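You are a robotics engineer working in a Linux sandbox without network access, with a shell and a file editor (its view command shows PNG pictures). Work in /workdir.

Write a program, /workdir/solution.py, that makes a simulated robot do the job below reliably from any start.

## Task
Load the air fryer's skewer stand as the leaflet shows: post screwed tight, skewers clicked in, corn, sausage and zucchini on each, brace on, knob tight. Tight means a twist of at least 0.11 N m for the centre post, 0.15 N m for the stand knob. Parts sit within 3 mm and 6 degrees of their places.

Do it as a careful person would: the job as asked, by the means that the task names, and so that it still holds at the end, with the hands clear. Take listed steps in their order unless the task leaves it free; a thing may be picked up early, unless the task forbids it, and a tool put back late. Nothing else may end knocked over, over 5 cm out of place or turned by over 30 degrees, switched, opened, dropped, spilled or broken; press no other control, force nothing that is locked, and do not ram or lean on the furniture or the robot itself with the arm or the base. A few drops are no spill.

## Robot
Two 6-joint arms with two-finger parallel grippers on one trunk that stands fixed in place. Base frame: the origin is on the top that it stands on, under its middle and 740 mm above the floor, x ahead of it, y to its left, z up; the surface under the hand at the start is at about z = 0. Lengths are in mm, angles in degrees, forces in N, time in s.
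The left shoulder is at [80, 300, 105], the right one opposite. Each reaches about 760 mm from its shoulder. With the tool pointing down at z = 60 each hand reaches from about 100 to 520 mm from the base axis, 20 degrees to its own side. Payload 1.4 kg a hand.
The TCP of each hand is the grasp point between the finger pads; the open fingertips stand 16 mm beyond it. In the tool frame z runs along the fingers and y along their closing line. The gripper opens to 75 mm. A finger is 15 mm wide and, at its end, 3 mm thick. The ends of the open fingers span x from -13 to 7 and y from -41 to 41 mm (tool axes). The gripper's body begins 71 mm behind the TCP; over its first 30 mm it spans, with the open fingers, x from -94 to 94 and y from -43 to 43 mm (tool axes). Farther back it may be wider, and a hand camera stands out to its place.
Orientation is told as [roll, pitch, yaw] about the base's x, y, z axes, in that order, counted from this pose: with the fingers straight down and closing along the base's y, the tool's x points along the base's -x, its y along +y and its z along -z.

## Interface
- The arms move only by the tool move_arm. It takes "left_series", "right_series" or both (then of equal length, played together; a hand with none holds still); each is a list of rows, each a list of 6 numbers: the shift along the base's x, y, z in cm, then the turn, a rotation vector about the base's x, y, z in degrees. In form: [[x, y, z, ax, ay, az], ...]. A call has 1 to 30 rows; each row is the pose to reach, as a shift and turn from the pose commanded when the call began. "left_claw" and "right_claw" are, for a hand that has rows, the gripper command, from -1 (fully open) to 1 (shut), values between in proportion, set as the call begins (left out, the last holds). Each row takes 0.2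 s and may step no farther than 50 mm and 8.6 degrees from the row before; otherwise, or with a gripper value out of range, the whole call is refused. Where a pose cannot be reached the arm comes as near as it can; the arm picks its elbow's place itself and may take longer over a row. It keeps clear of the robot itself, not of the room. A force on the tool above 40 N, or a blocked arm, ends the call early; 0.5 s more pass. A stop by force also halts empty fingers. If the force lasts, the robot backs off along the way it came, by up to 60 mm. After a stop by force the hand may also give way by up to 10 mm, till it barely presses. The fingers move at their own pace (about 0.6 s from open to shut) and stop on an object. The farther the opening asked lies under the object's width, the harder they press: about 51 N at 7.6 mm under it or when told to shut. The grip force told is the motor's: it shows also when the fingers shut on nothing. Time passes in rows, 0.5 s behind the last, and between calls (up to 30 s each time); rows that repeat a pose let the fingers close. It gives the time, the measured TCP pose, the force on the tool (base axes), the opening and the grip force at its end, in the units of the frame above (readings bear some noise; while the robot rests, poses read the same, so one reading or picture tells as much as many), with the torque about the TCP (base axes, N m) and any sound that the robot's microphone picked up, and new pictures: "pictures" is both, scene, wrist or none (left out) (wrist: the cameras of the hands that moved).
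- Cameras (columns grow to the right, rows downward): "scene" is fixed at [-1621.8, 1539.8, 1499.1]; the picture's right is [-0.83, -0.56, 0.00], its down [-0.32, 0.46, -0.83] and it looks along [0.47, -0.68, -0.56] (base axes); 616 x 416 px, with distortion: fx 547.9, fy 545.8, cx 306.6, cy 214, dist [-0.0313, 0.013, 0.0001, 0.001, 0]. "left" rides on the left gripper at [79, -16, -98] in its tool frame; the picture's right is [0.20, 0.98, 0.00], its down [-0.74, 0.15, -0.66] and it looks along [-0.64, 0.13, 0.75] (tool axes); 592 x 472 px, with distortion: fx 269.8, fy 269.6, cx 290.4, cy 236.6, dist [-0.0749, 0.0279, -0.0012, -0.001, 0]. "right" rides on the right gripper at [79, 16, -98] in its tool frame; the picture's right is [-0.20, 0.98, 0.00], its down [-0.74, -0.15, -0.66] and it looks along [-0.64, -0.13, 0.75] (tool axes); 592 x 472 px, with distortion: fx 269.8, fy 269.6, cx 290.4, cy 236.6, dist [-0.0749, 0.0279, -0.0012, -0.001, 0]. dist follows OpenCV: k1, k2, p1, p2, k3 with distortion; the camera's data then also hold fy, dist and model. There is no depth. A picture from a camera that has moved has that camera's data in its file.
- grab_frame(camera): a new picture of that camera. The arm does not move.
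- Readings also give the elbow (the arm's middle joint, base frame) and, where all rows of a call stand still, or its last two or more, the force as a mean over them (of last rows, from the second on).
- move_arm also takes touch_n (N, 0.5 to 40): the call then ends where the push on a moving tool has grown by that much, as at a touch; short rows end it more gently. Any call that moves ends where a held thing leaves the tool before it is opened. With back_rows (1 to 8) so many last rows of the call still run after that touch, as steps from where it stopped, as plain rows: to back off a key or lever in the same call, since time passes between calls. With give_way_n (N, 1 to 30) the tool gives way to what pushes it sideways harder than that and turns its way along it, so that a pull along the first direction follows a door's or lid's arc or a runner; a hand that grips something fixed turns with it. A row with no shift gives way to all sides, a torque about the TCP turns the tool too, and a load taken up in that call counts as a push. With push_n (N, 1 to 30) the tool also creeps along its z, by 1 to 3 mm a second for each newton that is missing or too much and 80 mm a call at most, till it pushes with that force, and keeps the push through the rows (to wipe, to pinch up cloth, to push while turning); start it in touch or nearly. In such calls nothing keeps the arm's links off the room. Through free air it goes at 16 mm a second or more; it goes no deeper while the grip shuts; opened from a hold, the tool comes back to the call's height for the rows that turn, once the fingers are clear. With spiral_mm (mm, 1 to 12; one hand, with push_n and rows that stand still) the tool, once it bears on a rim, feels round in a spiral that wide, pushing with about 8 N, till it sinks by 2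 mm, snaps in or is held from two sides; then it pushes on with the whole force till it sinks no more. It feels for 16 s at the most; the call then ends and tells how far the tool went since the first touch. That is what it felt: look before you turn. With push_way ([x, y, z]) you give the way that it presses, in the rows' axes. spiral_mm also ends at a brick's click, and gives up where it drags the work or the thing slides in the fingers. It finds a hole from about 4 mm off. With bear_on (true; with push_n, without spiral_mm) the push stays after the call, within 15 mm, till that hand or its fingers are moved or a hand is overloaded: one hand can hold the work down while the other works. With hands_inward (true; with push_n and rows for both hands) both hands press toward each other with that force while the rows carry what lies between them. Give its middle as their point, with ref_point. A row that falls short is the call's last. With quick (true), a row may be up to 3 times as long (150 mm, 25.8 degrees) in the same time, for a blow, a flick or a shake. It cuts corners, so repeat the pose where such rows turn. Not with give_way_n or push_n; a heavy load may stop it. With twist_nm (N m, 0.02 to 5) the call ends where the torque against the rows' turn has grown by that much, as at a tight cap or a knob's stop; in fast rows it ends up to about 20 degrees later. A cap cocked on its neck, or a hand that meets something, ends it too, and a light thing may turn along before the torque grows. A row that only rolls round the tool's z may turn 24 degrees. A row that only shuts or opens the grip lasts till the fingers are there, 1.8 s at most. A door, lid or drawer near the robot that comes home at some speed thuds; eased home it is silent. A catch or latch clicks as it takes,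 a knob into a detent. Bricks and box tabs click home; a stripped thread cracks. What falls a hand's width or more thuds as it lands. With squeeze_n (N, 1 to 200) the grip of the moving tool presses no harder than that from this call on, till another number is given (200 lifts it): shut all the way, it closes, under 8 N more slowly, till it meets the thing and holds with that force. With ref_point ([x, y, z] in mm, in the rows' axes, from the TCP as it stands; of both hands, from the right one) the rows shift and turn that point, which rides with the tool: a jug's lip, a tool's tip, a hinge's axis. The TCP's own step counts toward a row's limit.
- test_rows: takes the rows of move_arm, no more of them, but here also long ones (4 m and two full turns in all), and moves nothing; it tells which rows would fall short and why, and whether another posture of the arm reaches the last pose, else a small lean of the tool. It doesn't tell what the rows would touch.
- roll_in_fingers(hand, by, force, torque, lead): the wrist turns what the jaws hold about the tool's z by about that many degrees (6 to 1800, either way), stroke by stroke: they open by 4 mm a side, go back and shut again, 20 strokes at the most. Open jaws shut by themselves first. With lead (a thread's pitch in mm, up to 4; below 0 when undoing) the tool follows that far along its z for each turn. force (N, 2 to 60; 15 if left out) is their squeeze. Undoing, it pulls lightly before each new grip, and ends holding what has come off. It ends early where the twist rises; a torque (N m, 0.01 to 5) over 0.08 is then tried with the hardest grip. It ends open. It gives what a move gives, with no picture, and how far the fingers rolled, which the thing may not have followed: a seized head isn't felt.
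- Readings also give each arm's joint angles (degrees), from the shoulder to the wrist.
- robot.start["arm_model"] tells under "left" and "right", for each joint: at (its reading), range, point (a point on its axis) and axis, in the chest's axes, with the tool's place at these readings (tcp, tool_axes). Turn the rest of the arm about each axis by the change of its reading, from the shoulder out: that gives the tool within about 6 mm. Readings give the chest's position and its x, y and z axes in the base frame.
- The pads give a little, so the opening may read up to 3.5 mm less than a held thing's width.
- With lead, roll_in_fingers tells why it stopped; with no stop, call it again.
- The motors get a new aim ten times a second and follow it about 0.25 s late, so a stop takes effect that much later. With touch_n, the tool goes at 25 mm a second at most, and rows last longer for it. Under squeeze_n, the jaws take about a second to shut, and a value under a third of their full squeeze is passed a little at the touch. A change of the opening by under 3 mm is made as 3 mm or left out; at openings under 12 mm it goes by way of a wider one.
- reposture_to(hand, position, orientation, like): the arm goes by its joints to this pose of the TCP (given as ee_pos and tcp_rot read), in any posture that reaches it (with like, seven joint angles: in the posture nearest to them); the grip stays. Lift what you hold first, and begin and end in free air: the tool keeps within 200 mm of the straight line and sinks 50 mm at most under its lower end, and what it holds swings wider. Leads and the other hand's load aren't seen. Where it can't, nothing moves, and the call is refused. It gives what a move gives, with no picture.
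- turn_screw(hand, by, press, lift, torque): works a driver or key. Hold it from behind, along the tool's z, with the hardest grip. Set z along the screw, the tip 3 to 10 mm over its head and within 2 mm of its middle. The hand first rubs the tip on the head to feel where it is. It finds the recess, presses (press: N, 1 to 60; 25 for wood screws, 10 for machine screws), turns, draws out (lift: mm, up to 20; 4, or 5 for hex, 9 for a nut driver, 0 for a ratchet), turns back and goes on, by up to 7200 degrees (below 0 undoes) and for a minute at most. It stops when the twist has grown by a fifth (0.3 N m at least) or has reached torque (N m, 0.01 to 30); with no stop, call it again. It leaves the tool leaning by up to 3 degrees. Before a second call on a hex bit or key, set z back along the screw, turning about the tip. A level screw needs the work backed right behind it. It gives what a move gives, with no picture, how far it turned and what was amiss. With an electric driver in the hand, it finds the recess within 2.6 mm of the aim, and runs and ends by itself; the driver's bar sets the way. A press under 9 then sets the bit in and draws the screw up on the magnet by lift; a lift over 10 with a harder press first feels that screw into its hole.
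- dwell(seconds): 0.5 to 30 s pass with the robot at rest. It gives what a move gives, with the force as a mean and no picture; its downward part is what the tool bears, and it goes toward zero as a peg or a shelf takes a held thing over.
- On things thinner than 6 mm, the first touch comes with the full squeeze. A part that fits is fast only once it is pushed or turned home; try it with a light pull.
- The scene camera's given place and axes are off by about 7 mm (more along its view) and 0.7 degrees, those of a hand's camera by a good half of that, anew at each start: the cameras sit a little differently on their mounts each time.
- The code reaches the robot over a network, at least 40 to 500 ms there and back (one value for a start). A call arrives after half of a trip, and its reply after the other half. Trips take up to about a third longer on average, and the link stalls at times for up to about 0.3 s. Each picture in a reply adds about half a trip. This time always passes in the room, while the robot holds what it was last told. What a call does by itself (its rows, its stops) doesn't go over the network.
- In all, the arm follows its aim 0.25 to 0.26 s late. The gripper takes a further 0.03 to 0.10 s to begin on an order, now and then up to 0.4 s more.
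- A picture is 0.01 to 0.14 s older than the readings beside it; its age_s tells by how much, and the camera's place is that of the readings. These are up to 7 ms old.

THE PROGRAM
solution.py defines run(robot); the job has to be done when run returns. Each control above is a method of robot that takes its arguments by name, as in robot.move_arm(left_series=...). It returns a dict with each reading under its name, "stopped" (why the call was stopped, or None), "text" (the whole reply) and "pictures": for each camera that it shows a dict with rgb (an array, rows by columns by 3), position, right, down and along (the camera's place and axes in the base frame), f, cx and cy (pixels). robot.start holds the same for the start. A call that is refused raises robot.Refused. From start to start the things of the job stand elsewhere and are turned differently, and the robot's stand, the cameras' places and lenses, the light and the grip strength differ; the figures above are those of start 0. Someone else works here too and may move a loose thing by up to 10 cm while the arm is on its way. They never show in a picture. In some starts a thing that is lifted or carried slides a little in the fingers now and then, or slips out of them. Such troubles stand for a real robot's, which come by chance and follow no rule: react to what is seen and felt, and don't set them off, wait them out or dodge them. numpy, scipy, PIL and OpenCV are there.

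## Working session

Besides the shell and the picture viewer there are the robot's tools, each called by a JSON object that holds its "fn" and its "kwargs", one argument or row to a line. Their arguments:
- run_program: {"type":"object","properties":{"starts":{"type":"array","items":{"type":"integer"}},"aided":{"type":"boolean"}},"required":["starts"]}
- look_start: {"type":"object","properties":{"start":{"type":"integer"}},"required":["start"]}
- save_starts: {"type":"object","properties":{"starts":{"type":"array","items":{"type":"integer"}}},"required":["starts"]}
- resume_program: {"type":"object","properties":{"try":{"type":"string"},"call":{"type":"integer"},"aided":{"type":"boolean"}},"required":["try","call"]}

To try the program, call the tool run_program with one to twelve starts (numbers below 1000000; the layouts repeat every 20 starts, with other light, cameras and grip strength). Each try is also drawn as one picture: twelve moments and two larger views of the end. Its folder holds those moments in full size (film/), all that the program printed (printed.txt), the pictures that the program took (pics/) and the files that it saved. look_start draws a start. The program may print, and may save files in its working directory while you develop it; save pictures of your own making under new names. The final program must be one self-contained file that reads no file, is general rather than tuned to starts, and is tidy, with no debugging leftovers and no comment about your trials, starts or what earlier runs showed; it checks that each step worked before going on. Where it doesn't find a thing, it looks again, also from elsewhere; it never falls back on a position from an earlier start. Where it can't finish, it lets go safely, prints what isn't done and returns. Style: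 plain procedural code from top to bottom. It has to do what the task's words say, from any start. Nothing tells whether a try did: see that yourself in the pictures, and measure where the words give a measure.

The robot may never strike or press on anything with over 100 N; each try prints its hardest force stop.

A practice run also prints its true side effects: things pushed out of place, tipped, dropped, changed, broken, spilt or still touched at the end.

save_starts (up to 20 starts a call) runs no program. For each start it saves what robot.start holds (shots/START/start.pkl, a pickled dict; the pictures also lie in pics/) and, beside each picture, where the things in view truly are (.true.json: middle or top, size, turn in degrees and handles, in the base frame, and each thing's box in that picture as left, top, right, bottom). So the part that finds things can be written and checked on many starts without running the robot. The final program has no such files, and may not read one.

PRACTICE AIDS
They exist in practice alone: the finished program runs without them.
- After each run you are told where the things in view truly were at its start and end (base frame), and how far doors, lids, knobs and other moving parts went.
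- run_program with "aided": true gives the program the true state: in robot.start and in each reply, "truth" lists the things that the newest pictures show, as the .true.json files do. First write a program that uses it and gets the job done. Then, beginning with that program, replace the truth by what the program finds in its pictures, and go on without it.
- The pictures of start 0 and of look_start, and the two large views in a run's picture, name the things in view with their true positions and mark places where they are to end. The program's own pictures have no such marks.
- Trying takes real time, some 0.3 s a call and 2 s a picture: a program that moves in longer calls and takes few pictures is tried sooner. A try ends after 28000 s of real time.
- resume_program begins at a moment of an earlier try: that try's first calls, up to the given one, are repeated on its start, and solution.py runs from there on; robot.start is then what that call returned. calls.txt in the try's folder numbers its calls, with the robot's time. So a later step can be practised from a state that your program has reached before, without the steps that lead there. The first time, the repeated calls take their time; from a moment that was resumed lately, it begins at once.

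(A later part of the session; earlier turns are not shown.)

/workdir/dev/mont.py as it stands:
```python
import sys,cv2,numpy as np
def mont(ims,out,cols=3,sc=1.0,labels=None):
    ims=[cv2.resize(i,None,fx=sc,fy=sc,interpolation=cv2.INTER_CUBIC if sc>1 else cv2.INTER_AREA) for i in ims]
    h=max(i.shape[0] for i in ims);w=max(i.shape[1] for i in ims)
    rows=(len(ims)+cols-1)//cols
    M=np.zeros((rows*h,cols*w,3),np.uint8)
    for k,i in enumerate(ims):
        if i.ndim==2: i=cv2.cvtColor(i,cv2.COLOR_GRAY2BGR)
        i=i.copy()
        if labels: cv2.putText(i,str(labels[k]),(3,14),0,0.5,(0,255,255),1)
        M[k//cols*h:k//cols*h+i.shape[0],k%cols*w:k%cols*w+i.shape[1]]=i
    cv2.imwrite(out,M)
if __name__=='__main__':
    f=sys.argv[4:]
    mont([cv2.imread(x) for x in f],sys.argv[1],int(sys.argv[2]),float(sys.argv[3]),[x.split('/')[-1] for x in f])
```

```bash
cd /workdir && cat src/40_calibrate.py src/50_survey.py
```

```text
# ---------------------------------------------------------------- places to look from

def sample_outlooks(arm):
    """Notes many postures from which the camera looks down on the table, and the camera's poses."""
    postures = job.random.uniform([-50, -45, 35, 5, 40, -112], [70, 50, 125, 85, 140, 112], (8000, 6))
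    cameras = np.array([true_pose(arm, angles) @ arm.mount for angles in postures])
    downward = (cameras[:, 2, 2] < -0.35) & (cameras[:, 2, 3] > 130)
    arm.postures, arm.cameras = postures[downward], cameras[downward]


def sharpness(arm, points, steepness=2):
    """How well each outlook shows each point: about its pixels per mm, or zero if hidden."""
    view = make_view(arm, job.robot.start["pictures"][arm.side], arm.at, FULL_OPENING)
    rays = points - arm.cameras[:, None, :3, 3]
    local = rays @ arm.cameras[:, :3, :3]
    pixels, distance = through_lens(view.lens, local), np.linalg.norm(rays, axis=2)
    seen = in_picture(view, pixels, 12) & (sample(hand_mask(view), pixels) < 0.5) & (local[..., 2] > 0.6 * distance)
    return seen * view.lens["f"] / np.maximum(distance, 180) * np.abs(rays[..., 2] / distance) ** steepness


def go_to_best(arm, scores, margin=20):
    """Takes the arm to the best-scoring outlook that it can get to; gives its index."""
    for index in np.argsort(-scores)[:400]:
        if travel(arm, arm.postures[index], margin):
            return index
    raise Setback(f"the {arm.side} hand finds no place to look from")


def scan(arm, points, count):
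    """Yields pictures that together show all the points well."""
    sharp, need = sharpness(arm, points).clip(max=1.0), np.ones(len(points))
    for _ in range(count):
        index = go_to_best(arm, sharp @ need)
        need *= 1 - 0.8 * sharp[index]
        sharp[np.linalg.norm(arm.cameras[:, :3, 3] - arm.cameras[index, :3, 3], axis=1) < 60] = 0
        yield take_view(arm)


# ---------------------------------------------------------------- finding the dish, calibrating the arms

def blueness(view):
    red, blue = view.colour[..., 0], view.colour[..., 2]
    return np.clip(((blue - red) / (blue + red + 20) - 0.05) / 0.15, -1, 1)


def spot_dish(view, centre, half):
    """The place of the blue disc within half of a centre, or None."""
    top, seen, points = top_view(view, blueness(view), centre, half + 100, 15, 2.0)
    distance = np.hypot(*np.meshgrid(*[np.arange(-100, 101, 2.0)] * 2))
    pattern = ((distance > 66) & (distance < 90)) * 1.0 - ((distance > 90) & (distance < 100)) * 2.0
    scores = cv2.matchTemplate((top * seen).astype(np.float32), pattern.astype(np.float32), cv2.TM_CCORR)
    row, column = np.unravel_index(scores.argmax(), scores.shape)
    return points[row + 50, column + 50] * [1, 1, 0] if scores.max() > 0.3 * np.abs(pattern).sum() else None


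def sight_dish(view, centre, half):
    """The dish's pose as one picture alone tells it, or None."""
    place = spot_dish(view, centre, half)
    if place is None:
        return None
    dish, loose = make_thing("dish", frame(place)), [20, 20, 20, 5, 5, 10]
    search([view], [dish], grid(6, 6, 18, step=3), grid(0, 0, 60, step=4), 2.0)
    share = fit([view], [dish], loose, reaches=(10, 8, 5, 3, 2, 2))
    return dish.pose if share > 0.6 else None


def calibrate_camera(arm, views):
    """Finds where the camera sits on the hand from the fingers, which all pictures show alike."""
    picture = dict(views[0].lens, rgb=np.mean([view.lens["rgb"] for view in views], axis=0))
    view = make_view(arm, picture, views[0].angles, FULL_OPENING)
    view.hand = []
    fingers = make_thing("fingers", view.tool)
    search([view], [fingers], grid(8, 7, 13, step=1.0) @ view.pose[:3, :3].T)
    if fit([view], [fingers], [3, 3, 4, 0.25, 0.25, 0.25], view.pose) > 0.5:
        arm.mount = inverse(fingers.pose) @ view.pose


def calibrate_joints(arm):
    """Finds the joints' offsets and the base's tilt that make all sightings of the dish agree.

    A sighting is the joint readings with the dish's pose in the camera's frame. Gives the dish's
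    pose and the number of sightings that fit.
    """
    foot = frame(arm.points[0])

    def misfit(unknown):
        arm.offset = np.r_[0, unknown[:5]]
        arm.base = stepped(foot, [0, 0, *unknown[5:8], 0]) @ inverse(foot)
        dish = frame([*unknown[8:10], 0], turn([0, 0, unknown[10]]))
        steps = np.array([step_between(dish, true_pose(arm, angles) @ arm.mount @ seen) for angles, seen in arm.sightings])
        steps[:, 5] = (steps[:, 5] + 60) % 120 - 60
        return np.r_[(steps / spreads).ravel(), unknown[:8] / [2, 2, 3, 3, 3, 2, 1, 1]]

    spreads = [[0.2 + np.linalg.norm(seen[:3, 3]) / 500] * 3 + [0.2] * 3 for _, seen in arm.sightings]
    last = true_pose(arm, arm.sightings[-1][0]) @ arm.mount @ arm.sightings[-1][1]
    unknown = np.r_[arm.offset[1:], 0, 0, 0, last[:2, 3], heading_of(last)]
    for loss in ("soft_l1", "cauchy"):
        unknown = least_squares(misfit, unknown, loss=loss, f_scale=2.0).x
    misfits = np.abs(misfit(unknown)[:-8]).reshape(-1, 6).max(1)
    return frame([*unknown[8:10], 0], turn([0, 0, unknown[10]])), (misfits < 5).sum()


def calibrate(arm):
    """Looks at the dish from very different postures to learn how the arm's readings are off."""
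    middle = np.array([300.0, 0, 0])
    sample_outlooks(arm)
    for view in scan(arm, middle + grid(120, 160, 0, step=40), 6):
        dish = sight_dish(view, middle, 260)
        if dish is not None:
            break
    expect(dish is not None, "the dish is not to be seen")
    views, arm.sightings = [view], [(view.angles, inverse(view.pose) @ dish)]
    while len(views) < 16:
        sharp = sharpness(arm, dish[:3, 3] + np.vstack([ring(12) * 100, SPOKES]))
        novelty = np.min([np.linalg.norm((arm.postures - view.angles) / [30, 25, 25, 20, 35, 80], axis=1)
                          for view in views], axis=0)
        go_to_best(arm, novelty * sharp.mean(1) * (sharp > 0).mean(1) ** 4)
        views.append(take_view(arm))
        seen = sight_dish(views[-1], dish[:3, 3], 150)
        if seen is not None:
            dish = frame(seen[:3, 3] * [1, 1, 0])
            arm.sightings.append((views[-1].angles, inverse(views[-1].pose) @ seen))
        if len(arm.sightings) >= 5:
            calibrate_camera(arm, views)
            dish, fitting = calibrate_joints(arm)
            if fitting >= 5:
                sample_outlooks(arm)
                return dish
    raise Setback(f"the {arm.side} arm could not be calibrated")


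def refine_calibration(arm):
    """Adds sightings from close above the dish, where the hand will work."""
    middle = job.dish.pose[:3, 3]
    for swing, tilt, height in ((-75, 5, 60), (-35, 20, 90), (0, 10, 50), (35, 5, 90), (75, 20, 70)):
        for extra in (0, 10, 20, 30):
            axes = tool_axes(bearing(arm, middle) + swing, tilt + extra)
            goal = solve(arm, frame(middle + height * UP - axes[:, 2] * [70, 70, 0] + axes[:, 0] * [15, 15, 0], axes))
            if goal is not None and travel(arm, goal, 15):
                view = take_view(arm)
                seen = sight_dish(view, middle, 120)
                if seen is not None:
                    arm.sightings.append((view.angles, inverse(view.pose) @ seen))
                break
    return calibrate_joints(arm)[0]


def align_arms(dishes):
    """Swings both arms' bases so that they see the dish in one place; gives that pose."""
    def motions(swings):
        feet = [frame(arm.points[0]) for arm in job.arms]
        return [stepped(foot, [0, 0, 0, 0, 0, swing]) @ inverse(foot) for foot, swing in zip(feet, swings)]

    def misfit(swings):
        step = step_between(*[motion @ dish for motion, dish in zip(motions(swings), dishes)])
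        return np.r_[step[:2], 2 * ((step[5] + 60) % 120 - 60), swings / 4]

    result = least_squares(misfit, np.zeros(2))
    swings = result.x if np.abs(result.fun).max() < 4 else np.zeros(2)
    for arm, motion in zip(job.arms, motions(swings)):
        arm.base = motion @ arm.base
    return motions(swings)[1] @ dishes[1]


# ---------------------------------------------------------------- finding the loose things

TABLE_HUE = np.array([0.2, 0.3])
COUNTS = {"corn": 3, "sausage": 3, "zucchini": 3, "skewer": 3, "knob": 1, "brace": 1, "post": 1}
RACK_SLOTS = np.array([[50.0, y, 13.0] for y in (-66, -22, 22, 66)])


def cover_mask(view, clouds):
    """The parts of a picture that some clouds of points cover."""
    mask = np.zeros(view.colour.shape[:2], np.uint8)
    for cloud in clouds:
        cloud = cloud[unit(cloud - view.pose[:3, 3]) @ view.pose[:3, 2] > 0.4]
        if len(cloud) > 2:
            cv2.fillConvexPoly(mask, cv2.convexHull(np.round(project(view, cloud)).astype(np.int32)), 1)
    return cv2.dilate(mask, np.ones((5, 5), np.uint8)).astype(np.float32)


def colour_maps(views, covers):
    """For each kind, where the table seen from above has its colour; and the points of these maps."""
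    total, weights = 0, 1e-6
    for view in views:
        top, seen, points = top_view(view, np.log(view.colour + 6), (300, 0), 640, 20, 2.0)
        seen &= sample(cover_mask(view, covers), project(view, points)) < 0.5
        seen &= np.abs(points[..., 0] - 320) < 230
        wood = top[seen & (np.abs(top[..., 0] - top[..., 2] - 0.65) < 0.3)]
        if len(wood) > 500:
            weight = seen * unit(view.pose[:3, 3] - points)[..., 2].clip(0) ** 4
            total, weights = total + (top - np.median(wood, axis=0)) * weight[..., None], weights + weight
    colour = total / weights[..., None]
    tone = TABLE_HUE - np.diff(colour, axis=2)
    hue, depth = np.degrees(np.arctan2(tone[..., 1], tone[..., 0])), np.linalg.norm(tone, axis=2)
    dark = (colour.mean(2) < -0.35) & (depth < 0.3)
    metal = (depth < 0.2) & ~dark
    return {"corn": (np.abs(hue - 77) < 9) & (depth > 0.45), "sausage": (np.abs(hue - 15) < 22) & (depth > 0.35),
            "zucchini": (np.abs(hue - 108) < 22) & (depth > 0.22),
            "knob": dark, "skewer": dark, "brace": metal, "post": metal}, points


def blobs(mask, points, radius, count):
    """The middles of the clearest patches of about some radius."""
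    mask = mask.astype(np.float32)
    score = cv2.GaussianBlur(mask, (0, 0), radius / 3.5) - 0.8 * cv2.GaussianBlur(mask, (0, 0), radius)
    spots = []
    while len(spots) < count and score.max() > 0.2:
        spots.append(points[np.unravel_index(score.argmax(), score.shape)] * [1, 1, 0])
        score[np.linalg.norm(points[..., :2] - spots[-1][:2], axis=2) < 25] = 0
    return spots


def best_views(views, place, count=4):
    def worth(view):
        pixels = project(view, place + ring(8) * 25)[None]
        ray = view.pose[:3, 3] - place
        return (in_picture(view, pixels) & (sample(hand_mask(view), pixels) < 0.5)).mean() * ray[2] / (ray @ ray)

    return sorted(views, key=worth)[-count:]


def resting_poses(kind):
    """The ways in which a thing may stand or lie with its most telling part over the origin."""
    if kind == "brace":
        return [frame(5 * UP, turn([0, 0, heading])) for heading in range(0, 120, 8)]
    tall = kind in ("post", "skewer")
    middle, lying = {"post": (72, 88), "skewer": (16, 97)}.get(kind, (9, 90))
    return [frame((13 if tall else 5) * UP)] + [
        frame((SHAPES[kind].radius + 5) * UP, turn([0, 0, heading]) @ turn([0, lying, 0])) @ frame(-middle * UP)
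        for heading in (range(0, 360, 10) if tall else range(0, 180, 20))]


def middle_of(thing):
    return thing.pose @ frame(SHAPES[thing.kind].solids[0][4] / 2 * UP)


def pin_down(views, thing, others=()):
    """Refines the place and the lean of a thing that is roughly known; gives how well it matches."""
    tall = thing.kind in ("post", "skewer")
    leans = grid(6, 6, 0, step=3) if tall else grid(12, 12, 4, step=4) if thing.kind == "brace" else grid(27, 27, 0, step=9)
    search(views, [thing], grid(4, 4, 4, step=2), leans, 1.5, others, middle_of(thing))
    fit(views, [thing], [3, 3, 3, 5, 5, 3], middle_of(thing), others=others)
    return match(views, [thing], np.zeros((1, 3)), 1.0, others)[0]


def locate(views, kind, spot, others):
    """The thing of some kind that best explains the pictures near a spot, after its match."""
    views, trials = best_views(views, spot), []
    for pose in resting_poses(kind):
        thing = make_thing(kind, shifted(pose, spot))
        trials.append((search(views, [thing], grid(12, 12, 6, step=3), blur=2.0, others=others), thing))
    things = {thing.number: thing for _, thing in (trials[0], max(trials, key=lambda trial: trial[0]))}
    return max(((pin_down(views, thing, others), thing) for thing in things.values()), key=lambda trial: trial[0])


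def find_flat(views, kind, spots, reach):
    """Notes the board or the leaflet where it best matches the pictures within reach of some spots."""
    trials = []
    for spot in spots:
        thing = make_thing(kind, frame(spot))
        trials.append((search(views, [thing], grid(reach, reach, 0, step=5), grid(0, 0, 16, step=4), 3.0), thing))
    thing = max(trials, key=lambda trial: trial[0])[1]
    search(views, [thing], grid(8, 8, 0, step=2), grid(0, 0, 3, step=1), 1.5)
    fit(views, [thing], [4, 4, 0.1, 0.01, 0.01, 2])
    if match(views, [thing], np.zeros((1, 3)), 2.0)[0] > 0.2 or not known(kind):
        job.things = [other for other in job.things if other.kind != kind] + [thing]


def known(kind):
    return [thing for thing in job.things if thing.kind == kind and not thing.mounted]


def find_loose(views, kind, spots):
    """Notes as many things of a kind as are still to be mounted, from the spots that match best."""
    trials = [locate(views, kind, spot, job.things) for spot in spots]
    for score, thing in sorted(trials, key=lambda trial: -trial[0]):
        apart = all(np.linalg.norm(middle_of(thing) - middle_of(other)) > 20 for other in job.things if other.kind in COUNTS)
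        log("found", kind, round(score, 2), apart, middle_of(thing)[:3, 3], round(lean(thing.pose)))
        if score > 0.2 and apart and sum(other.kind == kind for other in job.things) < COUNTS[kind]:
            job.things.append(thing)


def read_table(views):
    """Notes all things that the pictures show beside the stand."""
    job.things = [thing for thing in job.things if thing.mounted or thing.kind not in COUNTS]
    find_flat(views, "leaflet", [450, 0, 0] + grid(0, 180, 0, step=90), 50)
    find_flat([view for view in views if view.arm is job.right], "vegetable board", [300, -260, 0] + grid(90, 90, 0, step=90), 50)
    covers = [cloud_of([thing]) for thing in job.things if thing.mounted or thing.kind == "leaflet"] + job.plinths
    maps, points = colour_maps(views, covers)
    for kind in (*FOODS, "knob", "skewer", "brace", "post"):
        wanted = COUNTS[kind] - sum(thing.kind == kind for thing in job.things)
        spots = blobs(maps[kind], points, 12 if kind == "brace" else SHAPES[kind].radius, wanted + (1 if kind in FOODS else 4))
        racked = [thing.pose[:3, 3] for thing in known("skewer") if lean(thing.pose) < 20]
        if kind == "post" and len(racked) == 3:
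            find_flat(views, "skewer board", [np.mean(racked, axis=0) - RACK_SLOTS[2]], 15)
        if kind == "post":
            spots += [carry(board.pose, RACK_SLOTS[0]) * [1, 1, 0] for board in known("skewer board")]
        if wanted:
            find_loose(views, kind, spots)
```

```bash
cd /workdir && cat src/60_handle.py src/70_mount.py src/90_run.py
```

```text
# ---------------------------------------------------------------- choosing a grip

PAD = np.array([-1.0, 0.0, 8.0])
PARTS = {
    "post": Record(tip=62.0, width=22.0, spare=14, squeeze=200, sway=3.0, seat=8.0, entry=10.0),
    "skewer": Record(tip=27.0, width=3.6, spare=18, squeeze=200, sway=0.2, seat=8.0, entry=10.0),
    "corn": Record(tip=4.0, width=43.0, spare=14, squeeze=6, sway=0.4, seat=30.0, entry=74.0),
    "sausage": Record(tip=4.0, width=33.0, spare=14, squeeze=6, sway=0.4, seat=48.0, entry=56.0),
    "zucchini": Record(tip=4.0, width=39.0, spare=14, squeeze=6, sway=0.4, seat=66.0, entry=38.0),
    "brace": Record(tip=4.5, width=26.0, spare=12, squeeze=200, sway=3.0, seat=90.0, entry=24.0),
    "knob": Record(tip=4.0, width=30.0, spare=14, squeeze=200, sway=0.5, seat=102.0, entry=12.0),
}
HEADINGS = np.arange(0, 360, 10)
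LOOK_HEIGHT = 45.0


def grip_pose(kind, heading, tilt):
    """The tool's pose in a thing's own frame."""
    axes = tool_axes(heading, tilt)
    lowest = min(axes[2] @ (corner - PAD) for corner in (FINGER_FRONT[0] * [1, 0, 1], FINGER_BACK[0]))
    return frame((PARTS[kind].tip - lowest) * UP - axes @ PAD, axes)


def rate_line(arm, tool, rise, solids, around, slack=0.0):
    """How good a straight way up from a tool pose is: its clearance, cut down near the joints' limits."""
    rating = 15.0
    for height in np.linspace(rise, 0, 2 + int(rise / 20)):
        pose = shifted(tool, height * UP)
        angles = solve(arm, pose)
        if angles is None:
            return -np.inf
        rating = min(rating, clearance(pose, solids, around, slack), 2 * joint_room(arm, angles) - 3, angles[2] - 25)
        if rating < 0:
            break
    return rating - 0.01 * abs(angles[5])


def rate_seat(arm, kind, seat, grip):
    """How well the hand can bring a thing to its seat, with the thing turned by each of the HEADINGS."""
    part = PARTS[kind]
    solids, around = hand_solids(arm, part.width + 10), surroundings(arm)
    return np.array([rate_line(arm, stepped(job.dish.pose @ seat, [0, 0, 7, 0, 0, heading]) @ inverse(grip),
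                               part.entry + 13, solids, around) for heading in HEADINGS])


def plan_grips(arm, thing, seat):
    """The grips with which the arm can both take a thing and seat it, each after its rating."""
    part, plans = PARTS[thing.kind], []
    solids, around = hand_solids(arm, part.width + part.spare), surroundings(arm, [thing])
    for tilt in range(-20, 61, 10):
        seating = rate_seat(arm, thing.kind, seat, inverse(grip_pose(thing.kind, 0, tilt)))
        if thing.kind == "brace":
            seating = np.tile(seating.reshape(3, -1).max(0), 3)
        elif thing.kind in ("post", "knob"):
            seating[:] = np.min([np.roll(seating, k) for k in range(9)], axis=0).max()
        else:
            seating[:] = seating.max()
        for heading, limit in zip(HEADINGS[seating > 0], seating[seating > 0]):
            tool = grip_pose(thing.kind, heading, tilt)
            taking = rate_line(arm, thing.pose @ tool, LOOK_HEIGHT, solids, around, 10)
            if taking > 0:
                plans.append((np.sqrt(taking * limit) - 0.08 * abs(tilt - 10), thing, inverse(tool)))
    return plans


# ---------------------------------------------------------------- picking things up

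def glide(arm, start, end, pace):
    """Moves the tool along a straight line with its joints kept loose. False if it was stopped."""
    postures = straight(arm, start, end, pace)
    expect(postures is not None, f"the {arm.side} arm cannot reach that far")
    return play(arm, wiggled(postures[:-1], 2.3, 2.3) + postures[-1:])


def holds(arm):
    return abs(opening(arm) - PARTS[arm.held.kind].width + 1) < 2.5 + 0.04 * PARTS[arm.held.kind].width


def approach(arm, kind, seat):
    """Takes the open hand over the thing of that kind that it can grip best; gives it and the grip."""
    part = PARTS[kind]
    plans = [plan for thing in job.things if thing.kind == kind and not thing.mounted
             for plan in plan_grips(arm, thing, seat)]
    set_opening(arm, part.width + part.spare)
    for rating, thing, grip in sorted(plans, key=lambda plan: -plan[0])[:60]:
        goal = thing.pose @ inverse(grip)
        inward = 4 * unit(arm.points[0] - goal[:3, 3])
        if travel(arm, solve(arm, shifted(goal, LOOK_HEIGHT * UP)), 4, [solve(arm, shifted(goal, inward), 0.5)]):
            log("plan", kind, rating, "tilt", 180 - lean(grip), "of", len(plans))
            return thing, grip
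    raise Setback(f"the {arm.side} hand cannot get to the {kind}")


def pick_up(arm, thing, grip):
    part = PARTS[thing.kind]
    others = [other for other in job.things if other is not thing]
    view = take_view(arm)
    search([view], [thing], grid(8, 8, 0, step=1.0), others=others)
    share = fit([view], [thing], [3, 3, 0.7, 0.4, 0.4, 3], others=others)
    note("seen", view, [thing], share)
    expect(share > 0.35, f"the {thing.kind} is not where it was")
    goal = thing.pose @ inverse(grip)
    expect(glide(arm, tool_pose(arm), goal, 5), f"the hand bumped beside the {thing.kind}")
    settle(arm, goal, 1.5)
    set_opening(arm, 0, part.squeeze)
    call("dwell", seconds=0.5)
    arm.held, arm.grip = thing, inverse(tool_pose(arm)) @ thing.pose
    expect(holds(arm), f"the fingers missed the {thing.kind}")
    expect(glide(arm, goal, shifted(goal, 35 * UP), 3) and holds(arm), f"the {thing.kind} did not come up")


# ---------------------------------------------------------------- lining a held thing up with its seat

def stand():
    return [job.dish] + [thing for thing in job.things if thing.mounted]


def measure_stand(view):
    """Finds the stand in a picture; gives the share of its outline seen."""
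    others = [thing for thing in job.things if thing not in stand()]
    level = frame([*job.dish.pose[:2, 3], 0], turn([0, 0, heading_of(job.dish.pose)]))
    move_things(stand(), level @ inverse(job.dish.pose))
    search([view], stand(), grid(6, 6, 3, step=1.0), grid(0, 0, 3, step=1.5), 1.0, others)
    return fit([view], stand(), [3, 3, 2, 0.4, 0.4, 3], None, (3, 2, 2), others)


def take_side_view(arm):
    """A picture from the other hand, placed so that it shows the stand where this hand saw it."""
    view, before = take_view(other_arm(arm)), job.dish.pose
    view.beyond = [(tool_pose(arm), hand_solids(arm, opening(arm)))]
    share = measure_stand(view)
    note("side stand", view, stand(), share)
    motion = before @ inverse(job.dish.pose)
    move_things(stand(), motion)
    view.pose, view.tool = motion @ view.pose, motion @ view.tool
    expect(share > 0.4, "the other hand does not see the stand")
    return view


def post_watcher(arm, tool):
    """Sets the other hand where it sees the held thing across this hand's line of sight."""
    watcher, held = other_arm(arm), make_thing(arm.held.kind, tool @ arm.grip)
    points = cloud_of([held])
    points = np.vstack([carry(job.dish.pose, ring(12) * 90 + 16 * UP), points[::len(points) // 24]])
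    eyes, middle = watcher.cameras[:, :3, 3], points[12:].mean(0)
    sharp = sharpness(watcher, points, 0) * ~behind_hand(eyes, points, tool, hand_solids(arm, opening(arm)))
    for thing in stand():
        sharp *= ~behind_thing(eyes, points, thing)
    across = np.linalg.norm(np.cross(unit(middle - eyes), unit(middle - (tool @ arm.mount)[:3, 3])), axis=1)
    steep = np.clip(2 * unit(eyes - job.dish.pose[:3, 3])[:, 2], 0, 1)
    go_to_best(watcher, sharp[:, 12:].mean(1) * (sharp[:, :12] > 0).mean(1) * across * steep ** 2, 35)


def measure_hold(arm):
    """Finds the stand, and how the held thing sits between the fingers, in pictures from both hands."""
    thing, view = arm.held, take_view(arm)
    thing.pose = view.tool @ arm.grip
    share = measure_stand(view)
    note("own stand", view, stand(), share)
    expect(share > 0.4, "the stand is not where it was")
    views = [view, take_side_view(arm)]
    across = view.tool[:3, 1]
    along = unit(cross(across, thing.pose[:3, 2]))
    pivot = frame(carry(view.tool, PAD), np.transpose([along, across, cross(along, across)]))
    others = [other for other in job.things if other is not thing]
    sway = PARTS[thing.kind].sway
    search(views, [thing], grid(5, 2, 7, step=1.0) @ pivot[:3, :3].T, grid(0, 2 * sway, 0, step=2), 1.0, others, pivot)
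    share = fit(views, [thing], [2, 1, 2, sway / 3, sway, 3], pivot, (3, 2, 2), others)
    note("held", views, [thing], share)
    expect(share > 0.3, f"the {thing.kind} is not seen in the fingers")
    arm.grip = inverse(view.tool) @ thing.pose


def holding_at(arm, seat, height, heading=0.0):
    """The tool's pose that has the held thing at some height over its seat."""
    return stepped(job.dish.pose @ seat, [0, 0, height, 0, 0, heading]) @ inverse(arm.grip)


def offset_from(arm, seat):
    return step_between(job.dish.pose @ seat, tool_pose(arm) @ arm.grip)


def line_up(arm, seat):
    """Brings the held thing just over its seat; gives the seat, turned as suits the hand."""
    kind, part = arm.held.kind, PARTS[arm.held.kind]
    ratings = rate_seat(arm, kind, seat, arm.grip)
    if kind == "brace":
        ratings[HEADINGS % 120 > 0] = -np.inf
    elif kind in ("post", "knob"):
        ratings = np.min([np.roll(ratings, k) for k in range(9)], axis=0)
    expect(ratings.max() > 0, f"there is no room to seat the {kind}")
    seat = stepped(seat, [0, 0, 0, 0, 0, HEADINGS[ratings.argmax()]])
    expect(travel(arm, solve(arm, holding_at(arm, seat, part.entry + 20)), 5), f"the {kind} did not get to the stand")
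    post_watcher(arm, holding_at(arm, seat, part.entry + 8))
    for attempt in range(5):
        before = holding_at(arm, seat, part.entry + 6)
        measure_hold(arm)
        after = holding_at(arm, seat, part.entry + 6)
        log("offset", offset_from(arm, seat), "change", step_between(before, after))
        settle(arm, after, 0.8)
        if attempt and np.linalg.norm(after[:3, 3] - before[:3, 3]) < 2:
            break
    return seat


# ---------------------------------------------------------------- seating things

def lower(arm, seat, start, end, pace):
    """Lets the held thing down over its seat; gives the height that it came to."""
    glide(arm, holding_at(arm, seat, start), holding_at(arm, seat, end), pace)
    return offset_from(arm, seat)[2]


def enter(arm, seat):
    """Lowers the lined-up thing into its hole or on to its pin, feeling round if it stands on the rim."""
    entry = PARTS[arm.held.kind].entry
    height = lower(arm, seat, entry + 6, entry - 9, 0.8)
    log("enter", offset_from(arm, seat), state(arm))
    if height > entry - 3:
        pressing = holding_at(arm, seat, entry - 9)
        shifts = np.tile(ring(10), (3, 1)) * np.minimum(np.linspace(1, 6, 30), np.linspace(30, 0, 30))[:, None]
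        postures = [solve(arm, shifted(pressing, shift), 0.5) for shift in shifts]
        expect(all(angles is not None for angles in postures), f"the {arm.side} arm cannot reach that far")
        play(arm, wiggled(postures[:-1], 2.3, 2.3) + postures[-1:])
        height = offset_from(arm, seat)[2]
        log("felt", offset_from(arm, seat), state(arm))
    return height < entry - 3


def click(arm, seat):
    """Presses the skewer straight down, harder and harder, until it snaps in."""
    resting = solve(arm, holding_at(arm, seat, 0), 0.5)
    for force in (8, 14, 20, 25, 30, 34, 38):
        pressing = resting + deflection(arm, resting, -force * UP, (job.dish.pose @ seat)[:3, 3])
        moved = play(arm, wiggled(np.linspace(commanded(arm), pressing, 5)[1:], 2.3, 2.0) + [pressing])
        log("push", force, offset_from(arm, seat), state(arm))
        clicked = "heard" in job.reply
        if clicked or not moved:
            break
    play(arm, list(np.linspace(commanded(arm), resting, 4)[1:]) + fading(resting, 4))
    return clicked


def twist(arm):
    """The torque of the wrist's last joint against a clockwise turn, with its friction of up to 0.08 N m."""
    return -tool_pose(arm)[:3, 2] @ job.reply[arm.side + "_ft_torque"]


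def swing(arm, seat, start, end, height, pace):
    """Postures that turn the hand about the seat's axis from one heading to another."""
    headings = np.linspace(start, end, 2 + int(abs(end - start) / pace))[1:]
    postures = [solve(arm, holding_at(arm, seat, height, heading), 0.5) for heading in headings]
    expect(all(angles is not None for angles in postures), f"the {arm.side} arm cannot turn that far")
    return postures


def tighten(arm, seat, height, last):
    """Turns on in small steps; true once the twist is well above what is asked."""
    heading, firm = offset_from(arm, seat)[5], 0
    for heading in np.arange(heading - 3, max(heading - 24, last), -2.0):
        play(arm, swing(arm, seat, heading, heading, height - 6, 2))
        log("more", round(twist(arm), 2), offset_from(arm, seat), state(arm))
        firm = firm + 1 if twist(arm) > 0.27 else 0
        if twist(arm) > 0.37 or firm == 4:
            return True
    return False


def screw(arm, seat):
    """Turns the held thing clockwise, stroke by stroke, until the wrist feels it tight."""
    park(other_arm(arm))
    free = rate_seat(arm, arm.held.kind, seat, arm.grip) > 0
    first, last = 10.0 * np.argmin([*free[1:5], False]), -10.0 * np.argmin([*free[:-12:-1], False])
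    heading, turned, top = 0.0, 0.0, offset_from(arm, seat)[2]
    log("strokes", first, last)
    while turned < 12 * 360:
        height = max(top - turned / 360, 0)
        met = not play(arm, swing(arm, seat, heading, last, height - 6, 6), twist_nm=0.12) or twist(arm) > 0.22
        log("turn", met, round(turned), round(twist(arm), 2), offset_from(arm, seat), state(arm))
        tight = met and tighten(arm, seat, height, last)
        turned, heading = turned + max(heading - offset_from(arm, seat)[5], 10), offset_from(arm, seat)[5]
        if tight or heading < last + 30:
            play(arm, swing(arm, seat, heading, heading, height, 6))
            if tight:
                return True
            set_opening(arm, PARTS[arm.held.kind].width + 10)
            back = swing(arm, seat, heading, first, height, 7)
            play(arm, back + fading(back[-1], 4))
            set_opening(arm, 0)
            heading = first
    return False


# ---------------------------------------------------------------- the job

def prepare(robot):
    job.robot, job.reply, job.random = robot, robot.start, np.random.default_rng(0)
    job.arms = job.left, job.right = make_arm("left"), make_arm("right")
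    job.things = [make_thing("unseen", frame())]
    job.fixed = np.vstack([skin(0, 0, 60, 0, 400)] + [skin(*arm.points[0][:2], 45, 0, 130) for arm in job.arms])[::7]
    job.plinths = [grid(40, 100, 0, step=20) + arm.points[0] * [1, 1, 0] for arm in job.arms]
    for arm in job.arms:
        play(arm, sweep(arm, commanded(arm), commanded(arm) + [0, -30, 10, 0, 0, 0], 20))
    dishes = []
    for arm in job.arms:
        park(other_arm(arm))
        dishes.append(calibrate(arm))
    job.dish = make_thing("dish", align_arms(dishes))
    job.things.append(job.dish)
```

```bash
cd /workdir && cat dev/hook.py dev/x.py dev/e5.py dev/e7.py dev/lib.py
```

```text
# ================================================================ DEV
import pickle, time
np.set_printoptions(linewidth=200, suppress=True, precision=2)
LOGF = open("log.txt", "w")
VIEWS = []
def log(*a):
    print(f"[{job.reply['clock']:.0f} c{NC[0]}]", *a, file=LOGF, flush=True)
NC = [0]
TAG = [""]
_call = call
def call(control, **k):
    r = _call(control, **k); NC[0] += 1
    extra = {a: b for a, b in r.items() if a not in job.robot.start and "mean force" not in a and "joints allow" not in a and "stops so far" not in a}
    lines = [l for l in r["text"].split("\n") if l.split(":")[0] not in r]
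    if r["stopped"] or extra or lines: log("  !!", control, r["stopped"], extra, lines)
    return r
_allowed = allowed
def allowed(arm, postures):
    real = job.robot; said = []
    class R:
        Refused = real.Refused
        def test_rows(s, **k):
            try: r = real.test_rows(**k)
            except real.Refused as e: said.append(str(e)); raise
            said.append(r["text"]); return r
    job.robot = R(); NC[0] += 1
    try: r = _allowed(arm, postures)
    finally: job.robot = real
    if not r: log("  not allowed", len(postures), postures[0], postures[-1], said[0][:260])
    return r
def take_view(arm):
    r = job.robot.grab_frame(camera=arm.side); NC[0] += 1
    v = make_view(arm, r["pictures"][arm.side], read_angles(arm), opening(arm))
    v.truth = r.get("truth"); job.truth = v.truth
    v.rec = dict(side=arm.side, pic=v.lens, angles=v.angles, width=v.width, truth=v.truth, tag=TAG[0], call=NC[0], offset=arm.offset.copy(), base=arm.base.copy(), mount=arm.mount.copy(),
                 things=[(t.kind, t.pose.copy(), t.mounted, t is arm.held) for t in job.things])
    VIEWS.append(v.rec)
    return v
def dump():
    pickle.dump(dict(start={k: v for k, v in job.robot.start.items()}, views=VIEWS, cal={a.side: (a.offset, a.mount, a.base) for a in job.arms}), open("views.pkl", "wb"))
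KIND = {"drip dish": "dish", "centre post": "post", "skewer": "skewer", "corn wheel": "corn", "sausage piece": "sausage", "zucchini round": "zucchini", "three-armed brace": "brace", "stand knob": "knob"}
def from_truth(lists):
    out = []
    for T in lists:
        for t in T or []:
            k = KIND.get(t["name"]) or ("leaflet" if "leaflet" in t["name"] else None)
            if k is None or k == "dish": continue
            c = np.array(t["centre"], float); c[2] -= t["size"][2] / 2
            p = frame(c, turn([0, 0, t["yaw"] + 90]))
            if k == "leaflet": p = stepped(p, [-96, 0, 0, 0, 0, 0])
            out = [o for o in out if not (o.kind == k and np.linalg.norm(o.pose[:3, 3] - p[:3, 3]) < 15)] + [make_thing(k, p)]
    return out
def truth_things():
    L = [job.robot.start["truth"]] + [v["truth"] for v in VIEWS]
    d = [t for T in L for t in T if t["name"] == "drip dish"][0]
    C = frame([0, 0, 0], turn([0, 0, (heading_of(job.dish.pose) - d["yaw"] - 90 + 60) % 120 - 60]))
    C[:2, 3] = job.dish.pose[:2, 3] - (C[:3, :3] @ d["centre"])[:2]
    job.C = C
    out = from_truth(L)
    for t in out:
        if t.kind == "brace": t.pose = stepped(t.pose, [-13, 0, 0, 0, 0, 0])
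    for name in ("vegetable board", "skewer board"):
        t = [t for T in L for t in T if t["name"] == name][0]
        out.append(make_thing(name, frame([*t["centre"][:2], 0], turn([0, 0, t["yaw"] + 90]))))
    for t in out: t.pose = C @ t.pose
    return out
def checkpoint(name):
    st = {k: v for k, v in vars(job).items() if k not in ("robot",)}
    pickle.dump((st, job.robot.start, NC[0]), open(f"ck_{name}.pkl", "wb")); log("CHECKPOINT", name, "call", NC[0])
def restore(robot, path):
    global NUMBERS
    st, start, NC[0] = pickle.load(open(path, "rb"))
    vars(job).update(st); job.reply = dict(job.reply, **robot.start); NUMBERS = counter(100000 + 1000 * NC[0])
    class R:
        def __getattr__(s, k): return start if k == "start" else getattr(robot, k)
    job.robot = R()
def snap(view, things, name, sc=3):
    im = (255 * (view.lens["rgb"][:, :, ::-1] / 255.) ** .7).astype("uint8"); im = cv2.resize(im, None, fx=sc, fy=sc, interpolation=cv2.INTER_CUBIC)
    U = (project(view, outline(view, things, [t for t in job.things if t not in things])[:, :3]) + .5) * sc - .5
    for u in U: cv2.circle(im, tuple(np.round(u * 16).astype(int)), 12, (0, 0, 255), -1, cv2.LINE_AA, 4)
    c = project(view, cloud_of(things).mean(0)) * sc; w = 900 if len(things) > 1 or things[0].kind in ("dish", "brace") else 600
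    x, y = int(np.clip(c[0] - w / 2, 0, im.shape[1] - w)), int(np.clip(c[1] - w / 2, 0, im.shape[0] - w))
    cv2.imwrite(f"s{view.rec['call']:04d}_{name.replace(' ', '_')}.jpg", cv2.resize(im[y:y + w, x:x + w], (600, 600), interpolation=cv2.INTER_AREA))
def true_of(thing):
    T = [t for t in job.truth or [] if KIND.get(t["name"]) == thing.kind]
    if not T or not hasattr(job, "C"): return ""
    c = carry(inverse(job.C), cloud_of([thing]).mean(0)); t = min(T, key=lambda t: np.linalg.norm(t["centre"] - c))
    return f"truth {t['centre']} z {t['foot_top_z'][0]} tilt {t['tilt']} yaw {t['yaw']}"
def note(name, views, things, *a):
    log(name, things[0].kind, *[round(float(x), 2) for x in a], things[0].pose[:3, 3], f"lean {lean(things[0].pose):.1f} h {heading_of(things[0].pose):.1f}", true_of(things[0]))
    for v in views if isinstance(views, list) else [views]: snap(v, things, name)
def state(arm, ref=None):
    r = job.reply; s = arm.side; t = tool_pose(arm)
    out = f"dq {commanded(arm) - read_angles(arm)} F {r[s + '_wrist_force']} T {r[s + '_ft_torque']} w {r[s + '_gripper_width']} g {r[s + '_gripper_force']}"
    if ref is not None and arm.grip is not None: out = f"part {step_between(ref, t @ arm.grip)} " + out
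    return out
def jtorque(arm):
    q = read_angles(arm); ch = links(arm, q); tcp = forward(arm, q)[:3, 3]
    F = np.array(job.reply[arm.side + "_wrist_force"]); T = np.array(job.reply[arm.side + "_ft_torque"])
    return np.array([-(l[:3, :3] @ ax) @ (cross(tcp - carry(l, o), F) / 1000 + T) for l, ax, o in zip(ch, arm.axes, arm.points)])
_cj = calibrate_joints
def calibrate_joints(arm):
    p, m = _cj(arm); log("cal", arm.side, arm.offset, step_between(frame(arm.points[0]), arm.base @ frame(arm.points[0])), p[:2, 3], heading_of(p), m, len(arm.sightings)); return p, m
def setup(robot):
    TAG[0] = "cal"; prepare(robot)
    for arm in job.arms[::-1]:
        TAG[0] = "scan"
        for v in scan(arm, grid(175, 260, 0, step=25) + [290, arm.sign * 270, 15], 4): pass
        park(arm)
    job.things = [job.dish] + truth_things()
    TAG[0] = "cal2"; dishes = {}
    for arm in job.arms[::-1]:
        dishes[arm.side] = refine_calibration(arm)
        if arm is job.right: park(arm)
    job.dish.pose = align_arms([dishes["left"], dishes["right"]])
    job.things = [job.dish] + truth_things(); TAG[0] = "work"
    log("dish", job.dish.pose[:3, 3], heading_of(job.dish.pose))
def seat_of(kind, k=None): return frame((SPOKES[k] if k is not None else 0) + PARTS[kind].seat * UP)
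def leave(arm, seat, up):
    t = arm.held; set_opening(arm, PARTS[t.kind].width + 10); t.mounted = True; t.pose = job.dish.pose @ seat; arm.held = arm.grip = None
    here = tool_pose(arm); log("released", state(arm))
    for u in range(up, 0, -10):
        p = straight(arm, here, shifted(here, u * UP), 6)
        if p: play(arm, p); break
def fetch(arm, kind, seat):
    park(other_arm(arm))
    t, grip = approach(arm, kind, seat)
    pick_up(arm, t, grip); log("picked", state(arm)); return t
def do(arm, kind, k):
    seat = seat_of(kind, k); name = f"{kind}{k}"; fetch(arm, kind, seat); checkpoint(f"picked_{name}")
    seat = line_up(arm, seat); job.seat = seat; checkpoint(f"hover_{name}"); log("settled", state(arm, job.dish.pose @ seat))
    finish(arm, kind, seat); checkpoint(f"done_{name}"); log("real", time.time() - T0)
def finish(arm, kind, seat):
    if not enter(arm, seat): measure_hold(arm); log("missed", offset_from(arm, seat)); raise Setback("missed")
    if kind == "skewer": log("click", click(arm, seat))
    elif kind in ("post", "knob"): log("screw", screw(arm, seat))
    else: lower(arm, seat, PARTS[kind].entry - 9, 6, 3); lower(arm, seat, 6, -5, 1.5); log("down", offset_from(arm, seat), state(arm))
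    t = arm.held; leave(arm, seat, int(PARTS[kind].entry + 20 + 50 * (kind in ("skewer",)) + 20 * (kind == "post")))
    v = take_view(arm); note("after", v, stand(), measure_stand(v)); log(true_of(t))
T0 = time.time()
def run(robot):
  try:
    restore(robot, "/workdir/runs/013_start28/ck_done_corn2.pkl")
    for kind in FOODS[1:]:
        for k in range(3): do(job.right, kind, k)
    do(job.left, "brace", None)
    do(job.left, "knob", None)
  except Setback as e: log("SETBACK", e); print(e)
  finally:
    dump()
def run(robot):
  try:
    TAG[0] = "cal"; prepare(robot)
    for arm in job.arms[::-1]:
        TAG[0] = "scan"
        for v in scan(arm, grid(175, 250, 0, step=25) + [290, arm.sign * 275, 15], 6): pass
        park(arm)
  except Setback as e: log("SETBACK", e); print(e)
  finally:
    dump()
import sys,pickle,glob,json,time,os
sys.path.insert(0,'/workdir/dev')
from mont import mont
exec(compile(''.join(open(f).read() for f in sorted(glob.glob('/workdir/src/*.py'))),'SRC','exec'))
np.set_printoptions(linewidth=200,suppress=True,precision=2)
def draw(view,things,others=(),sc=2,crop=None,gamma=.7,col=(0,0,255)):
    im=(255*(view.lens['rgb'][:,:,::-1]/255.)**gamma).astype('uint8');im=cv2.resize(im,None,fx=sc,fy=sc,interpolation=cv2.INTER_CUBIC)
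    e=outline(view,things,others) if things else np.zeros((0,7))
    U=(project(view,e[:,:3])+.5)*sc-.5
    for u in U: cv2.circle(im,tuple(np.round(u*16).astype(int)),12,col,-1,cv2.LINE_AA,4)
    if crop:
        c=(U.min(0)+U.max(0))/2 if len(U) else np.array([300,200])*sc
        x=int(np.clip(c[0]-crop[0]/2,0,im.shape[1]-crop[0]));y=int(np.clip(c[1]-crop[1]/2,0,im.shape[0]-crop[1]))
        im=im[y:y+crop[1],x:x+crop[0]]
    return im
def load(run):
    D=pickle.load(open(f'/workdir/runs/{run}/views.pkl','rb'));job.robot=Record(start=D['start']);job.reply=D['start'];job.random=np.random.default_rng(0)
    job.arms=job.left,job.right=make_arm('left'),make_arm('right');V=[]
    for a in job.arms: a.mount0=a.mount.copy();a.offset,a.mount,a.base=(tuple(D['cal'][a.side])+(frame(),))[:3]
    for r in D['views']:
        v=make_view(getattr(job,r['side']),r['pic'],r['angles'],r['width']);v.rec=r;v.tag=r['tag'];V.append(v)
    return V
def truth_dish(V):
    t=[t for v in V for t in v.rec['truth'] or [] if t['name']=='drip dish'][0]
    return frame([*t['centre'][:2],0],turn([0,0,t['yaw']+90]))
def note(*a): pass
def log(*a): print(*a)
def scene(v):
    """restore job.things as at view v"""
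    job.things=[]
    for k,p,m,h in v.rec['things']:
        t=make_thing(k,p.copy());t.mounted=m;job.things.append(t)
        if k=='dish': job.dish=t
        if h: v.arm.held=t
KIND = {"drip dish": "dish", "centre post": "post", "skewer": "skewer", "corn wheel": "corn", "sausage piece": "sausage", "zucchini round": "zucchini", "three-armed brace": "brace", "stand knob": "knob","vegetable board":"vegetable board","skewer board":"skewer board","skewer stand leaflet":"leaflet"}
RUNS={int(d.split('start')[1]):os.path.basename(d) for d in glob.glob('/workdir/runs/01[67]_start*')}
def truths(V):
    """true things (kind, centre in my frame, tilt, yaw)"""
    L=[]
    for T in [job.robot.start['truth']]+[v.rec['truth'] for v in V]:
        for t in T or []:
            if t['name'] in KIND and not any(o['name']==t['name'] and np.linalg.norm(np.array(o['centre'])-t['centre'])<15 for o in L): L.append(t)
    d=[t for t in L if t['name']=='drip dish'][0]
    dish=[p for k,p,m,h in V[-1].rec['things'] if k=='dish'][0]
    C=frame([0,0,0],turn([0,0,(heading_of(dish)-d['yaw']-90+60)%120-60]));C[:2,3]=dish[:2,3]-(C[:3,:3]@d['centre'])[:2]
    job.dish=make_thing('dish',dish);job.things=[job.dish]
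    return [Record(kind=KIND[t['name']],centre=carry(C,t['centre']),tilt=t['tilt'],yaw=t['yaw']+90+heading_of(C),low=t['foot_top_z'][0]) for t in L]
```

```bash
cd /workdir && cat dev/v4.py dev/v5.py dev/v6.py; ls runs | tr '\n' ' '
```

```text
exec(open('/workdir/dev/lib.py').read())
LOG=[]
def log(*a): LOG.append(a)
verbose='-v' in sys.argv
for s in [int(a) for a in sys.argv[1:] if a!='-v']:
    V=load(RUNS[s]);T=truths(V);S=[v for v in V if v.tag=='scan'];t0=time.time();LOG.clear()
    job.plinths = [grid(40, 100, 0, step=20) + arm.points[0] * [1, 1, 0] for arm in job.arms]
    read_table(S);out=[];errs=[]
    for t in T:
        if t.kind not in COUNTS: continue
        c=t.centre-(turn([0,0,t.yaw])@[13,0,0] if t.kind=='brace' else 0)
        C=[(np.linalg.norm((carry(o.pose,[0,0,SHAPES[o.kind].height/2])-c)[:2]),o) for o in known(t.kind)]
        if not C or min(C,key=lambda x:x[0])[0]>12: out.append(f'MISS {t.kind} {t.centre.round()}');continue
        d,o=min(C,key=lambda x:x[0]);dz=(carry(o.pose,[0,0,SHAPES[o.kind].height/2])-c)[2];errs.append([d,dz])
        if abs(lean(o.pose)-t.tilt)>4 or abs(dz)>4: out.append(f'{t.kind} lean {lean(o.pose):.0f}/{t.tilt} dz {dz:.0f}')
    acc=[a for a in LOG if any(np.allclose(a[4],middle_of(o)[:3,3]) for o in known(a[1]))];rej=[a for a in LOG if not any(a is b for b in acc) and a[3]]
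    print(s,round(time.time()-t0),'n',len(acc),'min',[(a[1],float(a[2])) for a in sorted(acc,key=lambda a:a[2])[:2]],'rej',[(a[1],float(a[2])) for a in sorted(rej,key=lambda a:-a[2])[:2]],np.abs(errs).max(0).round(1),out,flush=True)
    if verbose:
        for a in LOG: print('  ',*a)
exec(open('/workdir/dev/lib.py').read())
def log(*a): pass
MODE=sys.argv[1]
def gravity(arm,q):
    ch=links(arm,q);P=[carry(ch[1],(arm.points[1]+arm.points[2])/2),carry(ch[2],(arm.points[2]+arm.points[3])/2),carry(ch[5],arm.home[:3,3]-90*arm.home[:3,2])]
    M=[1.5,1.2,1.2];first=[0,0,1,2,2,2]
    return np.array([sum(m*9.8*(l[:3,:3]@ax)@cross(p-carry(l,o),-UP)/1000 for m,p in list(zip(M,P))[f:]) for l,ax,o,f in zip(ch,arm.axes,arm.points,first)])
def bundle(arm,views,things):
    foot=frame(arm.points[0]);base0,off0,mount0=arm.base.copy(),arm.offset.copy(),arm.mount.copy();p0=[t.pose.copy() for t in things]
    G=[gravity(arm,v.angles) for v in views];G=np.array(G)-np.mean(G,0)
    prior=np.r_[2,2,3,3,3,2,1,1,[1,1,1,.2,.2,.2] if 'm' in MODE else [1e-3]*6,[.3,.3,1,1] if 'g' in MODE else [1e-4]*4,np.tile([8,8,5],len(things))]
    def apply(u):
        arm.offset=off0+np.r_[0,u[:5]];arm.base=stepped(foot,[0,0,*u[5:8],0])@inverse(foot)@base0;arm.mount=stepped(mount0,u[8:14])
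        for v,g in zip(views,G):
            v.tool=true_pose(arm,v.angles+np.r_[0,u[14:18]*g[1:5],0]);v.pose=v.tool@arm.mount
        for t,p,s in zip(things,p0,u[18:].reshape(-1,3)): t.pose=stepped(p,[s[0],s[1],0,0,0,s[2]])
    u=np.zeros(len(prior))
    for reach in (6,4,3,2):
        data=[]
        for v in views:
            for t in things:
                e=outline(v,[t],things)
                if len(e)<5: continue
                px,n=edge_normals(v,e);o,s=find_edges(v,px,n,e[:,6].astype(int),reach)
                data.append((v,t,carry(inverse(t.pose),e[:,:3]),px+o[:,None]*n,n,(s/v.noise-1).clip(0,3)/3))
        def res(u):
            apply(u);return np.concatenate([((project(v,carry(t.pose,l))-px)*n).sum(1) for v,t,l,px,n,w in data])
        r=res(u);J=np.array([(res(u+1e-3*d)-r)/1e-3 for d in np.eye(len(u))]).T;trust=np.concatenate([d[-1] for d in data]);ch=np.zeros(len(u))
        for sc in (reach,reach/2,reach/4,reach/4):
            w=trust/(1+((r+J@ch)/sc)**2)/10
            ch=np.linalg.solve(J.T@(J*w[:,None])+np.diag(prior**-2.),-J.T@(w*r)-u/prior**2)
        u=u+ch;apply(u)
    return u
def spread(views,things):
    E=[]
    for v in views:
        for t in things:
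            if t.kind in FOODS and len(outline(v,[t]))>50:
                c=make_thing(t.kind,t.pose.copy());search([v],[c],grid(8,8,0,step=1))
                if fit([v],[c],[3,3,.01,.01,.01,1])>.4: E.append((t.number,*c.pose[:2,3]))
    E=np.array(E);D=np.concatenate([np.linalg.norm(E[E[:,0]==k,1:]-np.median(E[E[:,0]==k,1:],0),axis=1) for k in set(E[:,0])])
    return np.percentile(D,[50,90]).round(1)
for s in map(int,sys.argv[2:]):
    V=load(RUNS[s]);T=truths(V);arm=job.right;A=[v for v in V if v.arm is arm];S=[v for v in A if v.tag=='scan']
    find_flat(S,'vegetable board',[300,-260,0]+grid(90,90,0,step=90),50)
    things=[job.dish]+known('vegetable board')
    F=[make_thing(t.kind,frame([*t.centre[:2],t.low])) for t in T if t.kind in FOODS and t.tilt==0]
    for t in F: search(S,[t],grid(12,12,0,step=2),blur=2)
    b=spread(S,F);t0=time.time();u=bundle(arm,A,things+(F if 'f' in MODE else []))
    print(s,b,spread(S,F),u[:18].round(1),round(time.time()-t0),flush=True)
exec(open('/workdir/dev/lib.py').read())
rows=[]
for s,kind,k in ((6,'zucchini',1),(6,'zucchini',0),(17,'sausage',2),(13,'sausage',1),(5,'knob',0),(3,'brace',0),(8,'brace',0)):
    V=load(RUNS[s]);T=truths(V);S=[v for v in V if v.tag=='scan']
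    t=[t for t in T if t.kind==kind][k];c=t.centre*[1,1,0]-(turn([0,0,t.yaw])@[13,0,0] if kind=='brace' else 0)
    sc,th=locate(S,kind,c,[]);print(kind,t.tilt,t.centre,sc,lean(th.pose),th.pose[:3,3],t.yaw,heading_of(th.pose))
    z=2 if kind=='brace' else 5
    rows.append(np.hstack([draw(v,[th],sc=z,crop=(280,250)) for v in best_views(S,c)]))
cv2.imwrite('/tmp/a.jpg',np.vstack(rows))
002_start8 003_start0 003_start8 004_start11 004_start3 004_start5 005_start22 006_start22 007_start28 008_start28 009_start28 010_start28 011_start28 012_start28 013_start28 014_start28 015_start28 016_start0 016_start1 016_start10 016_start2 016_start3 016_start4 016_start5 016_start6 016_start7 016_start9 017_start11 017_start12 017_start13 017_start14 017_start15 017_start16 017_start17 017_start18 017_start19 017_start8 018_start0 
```

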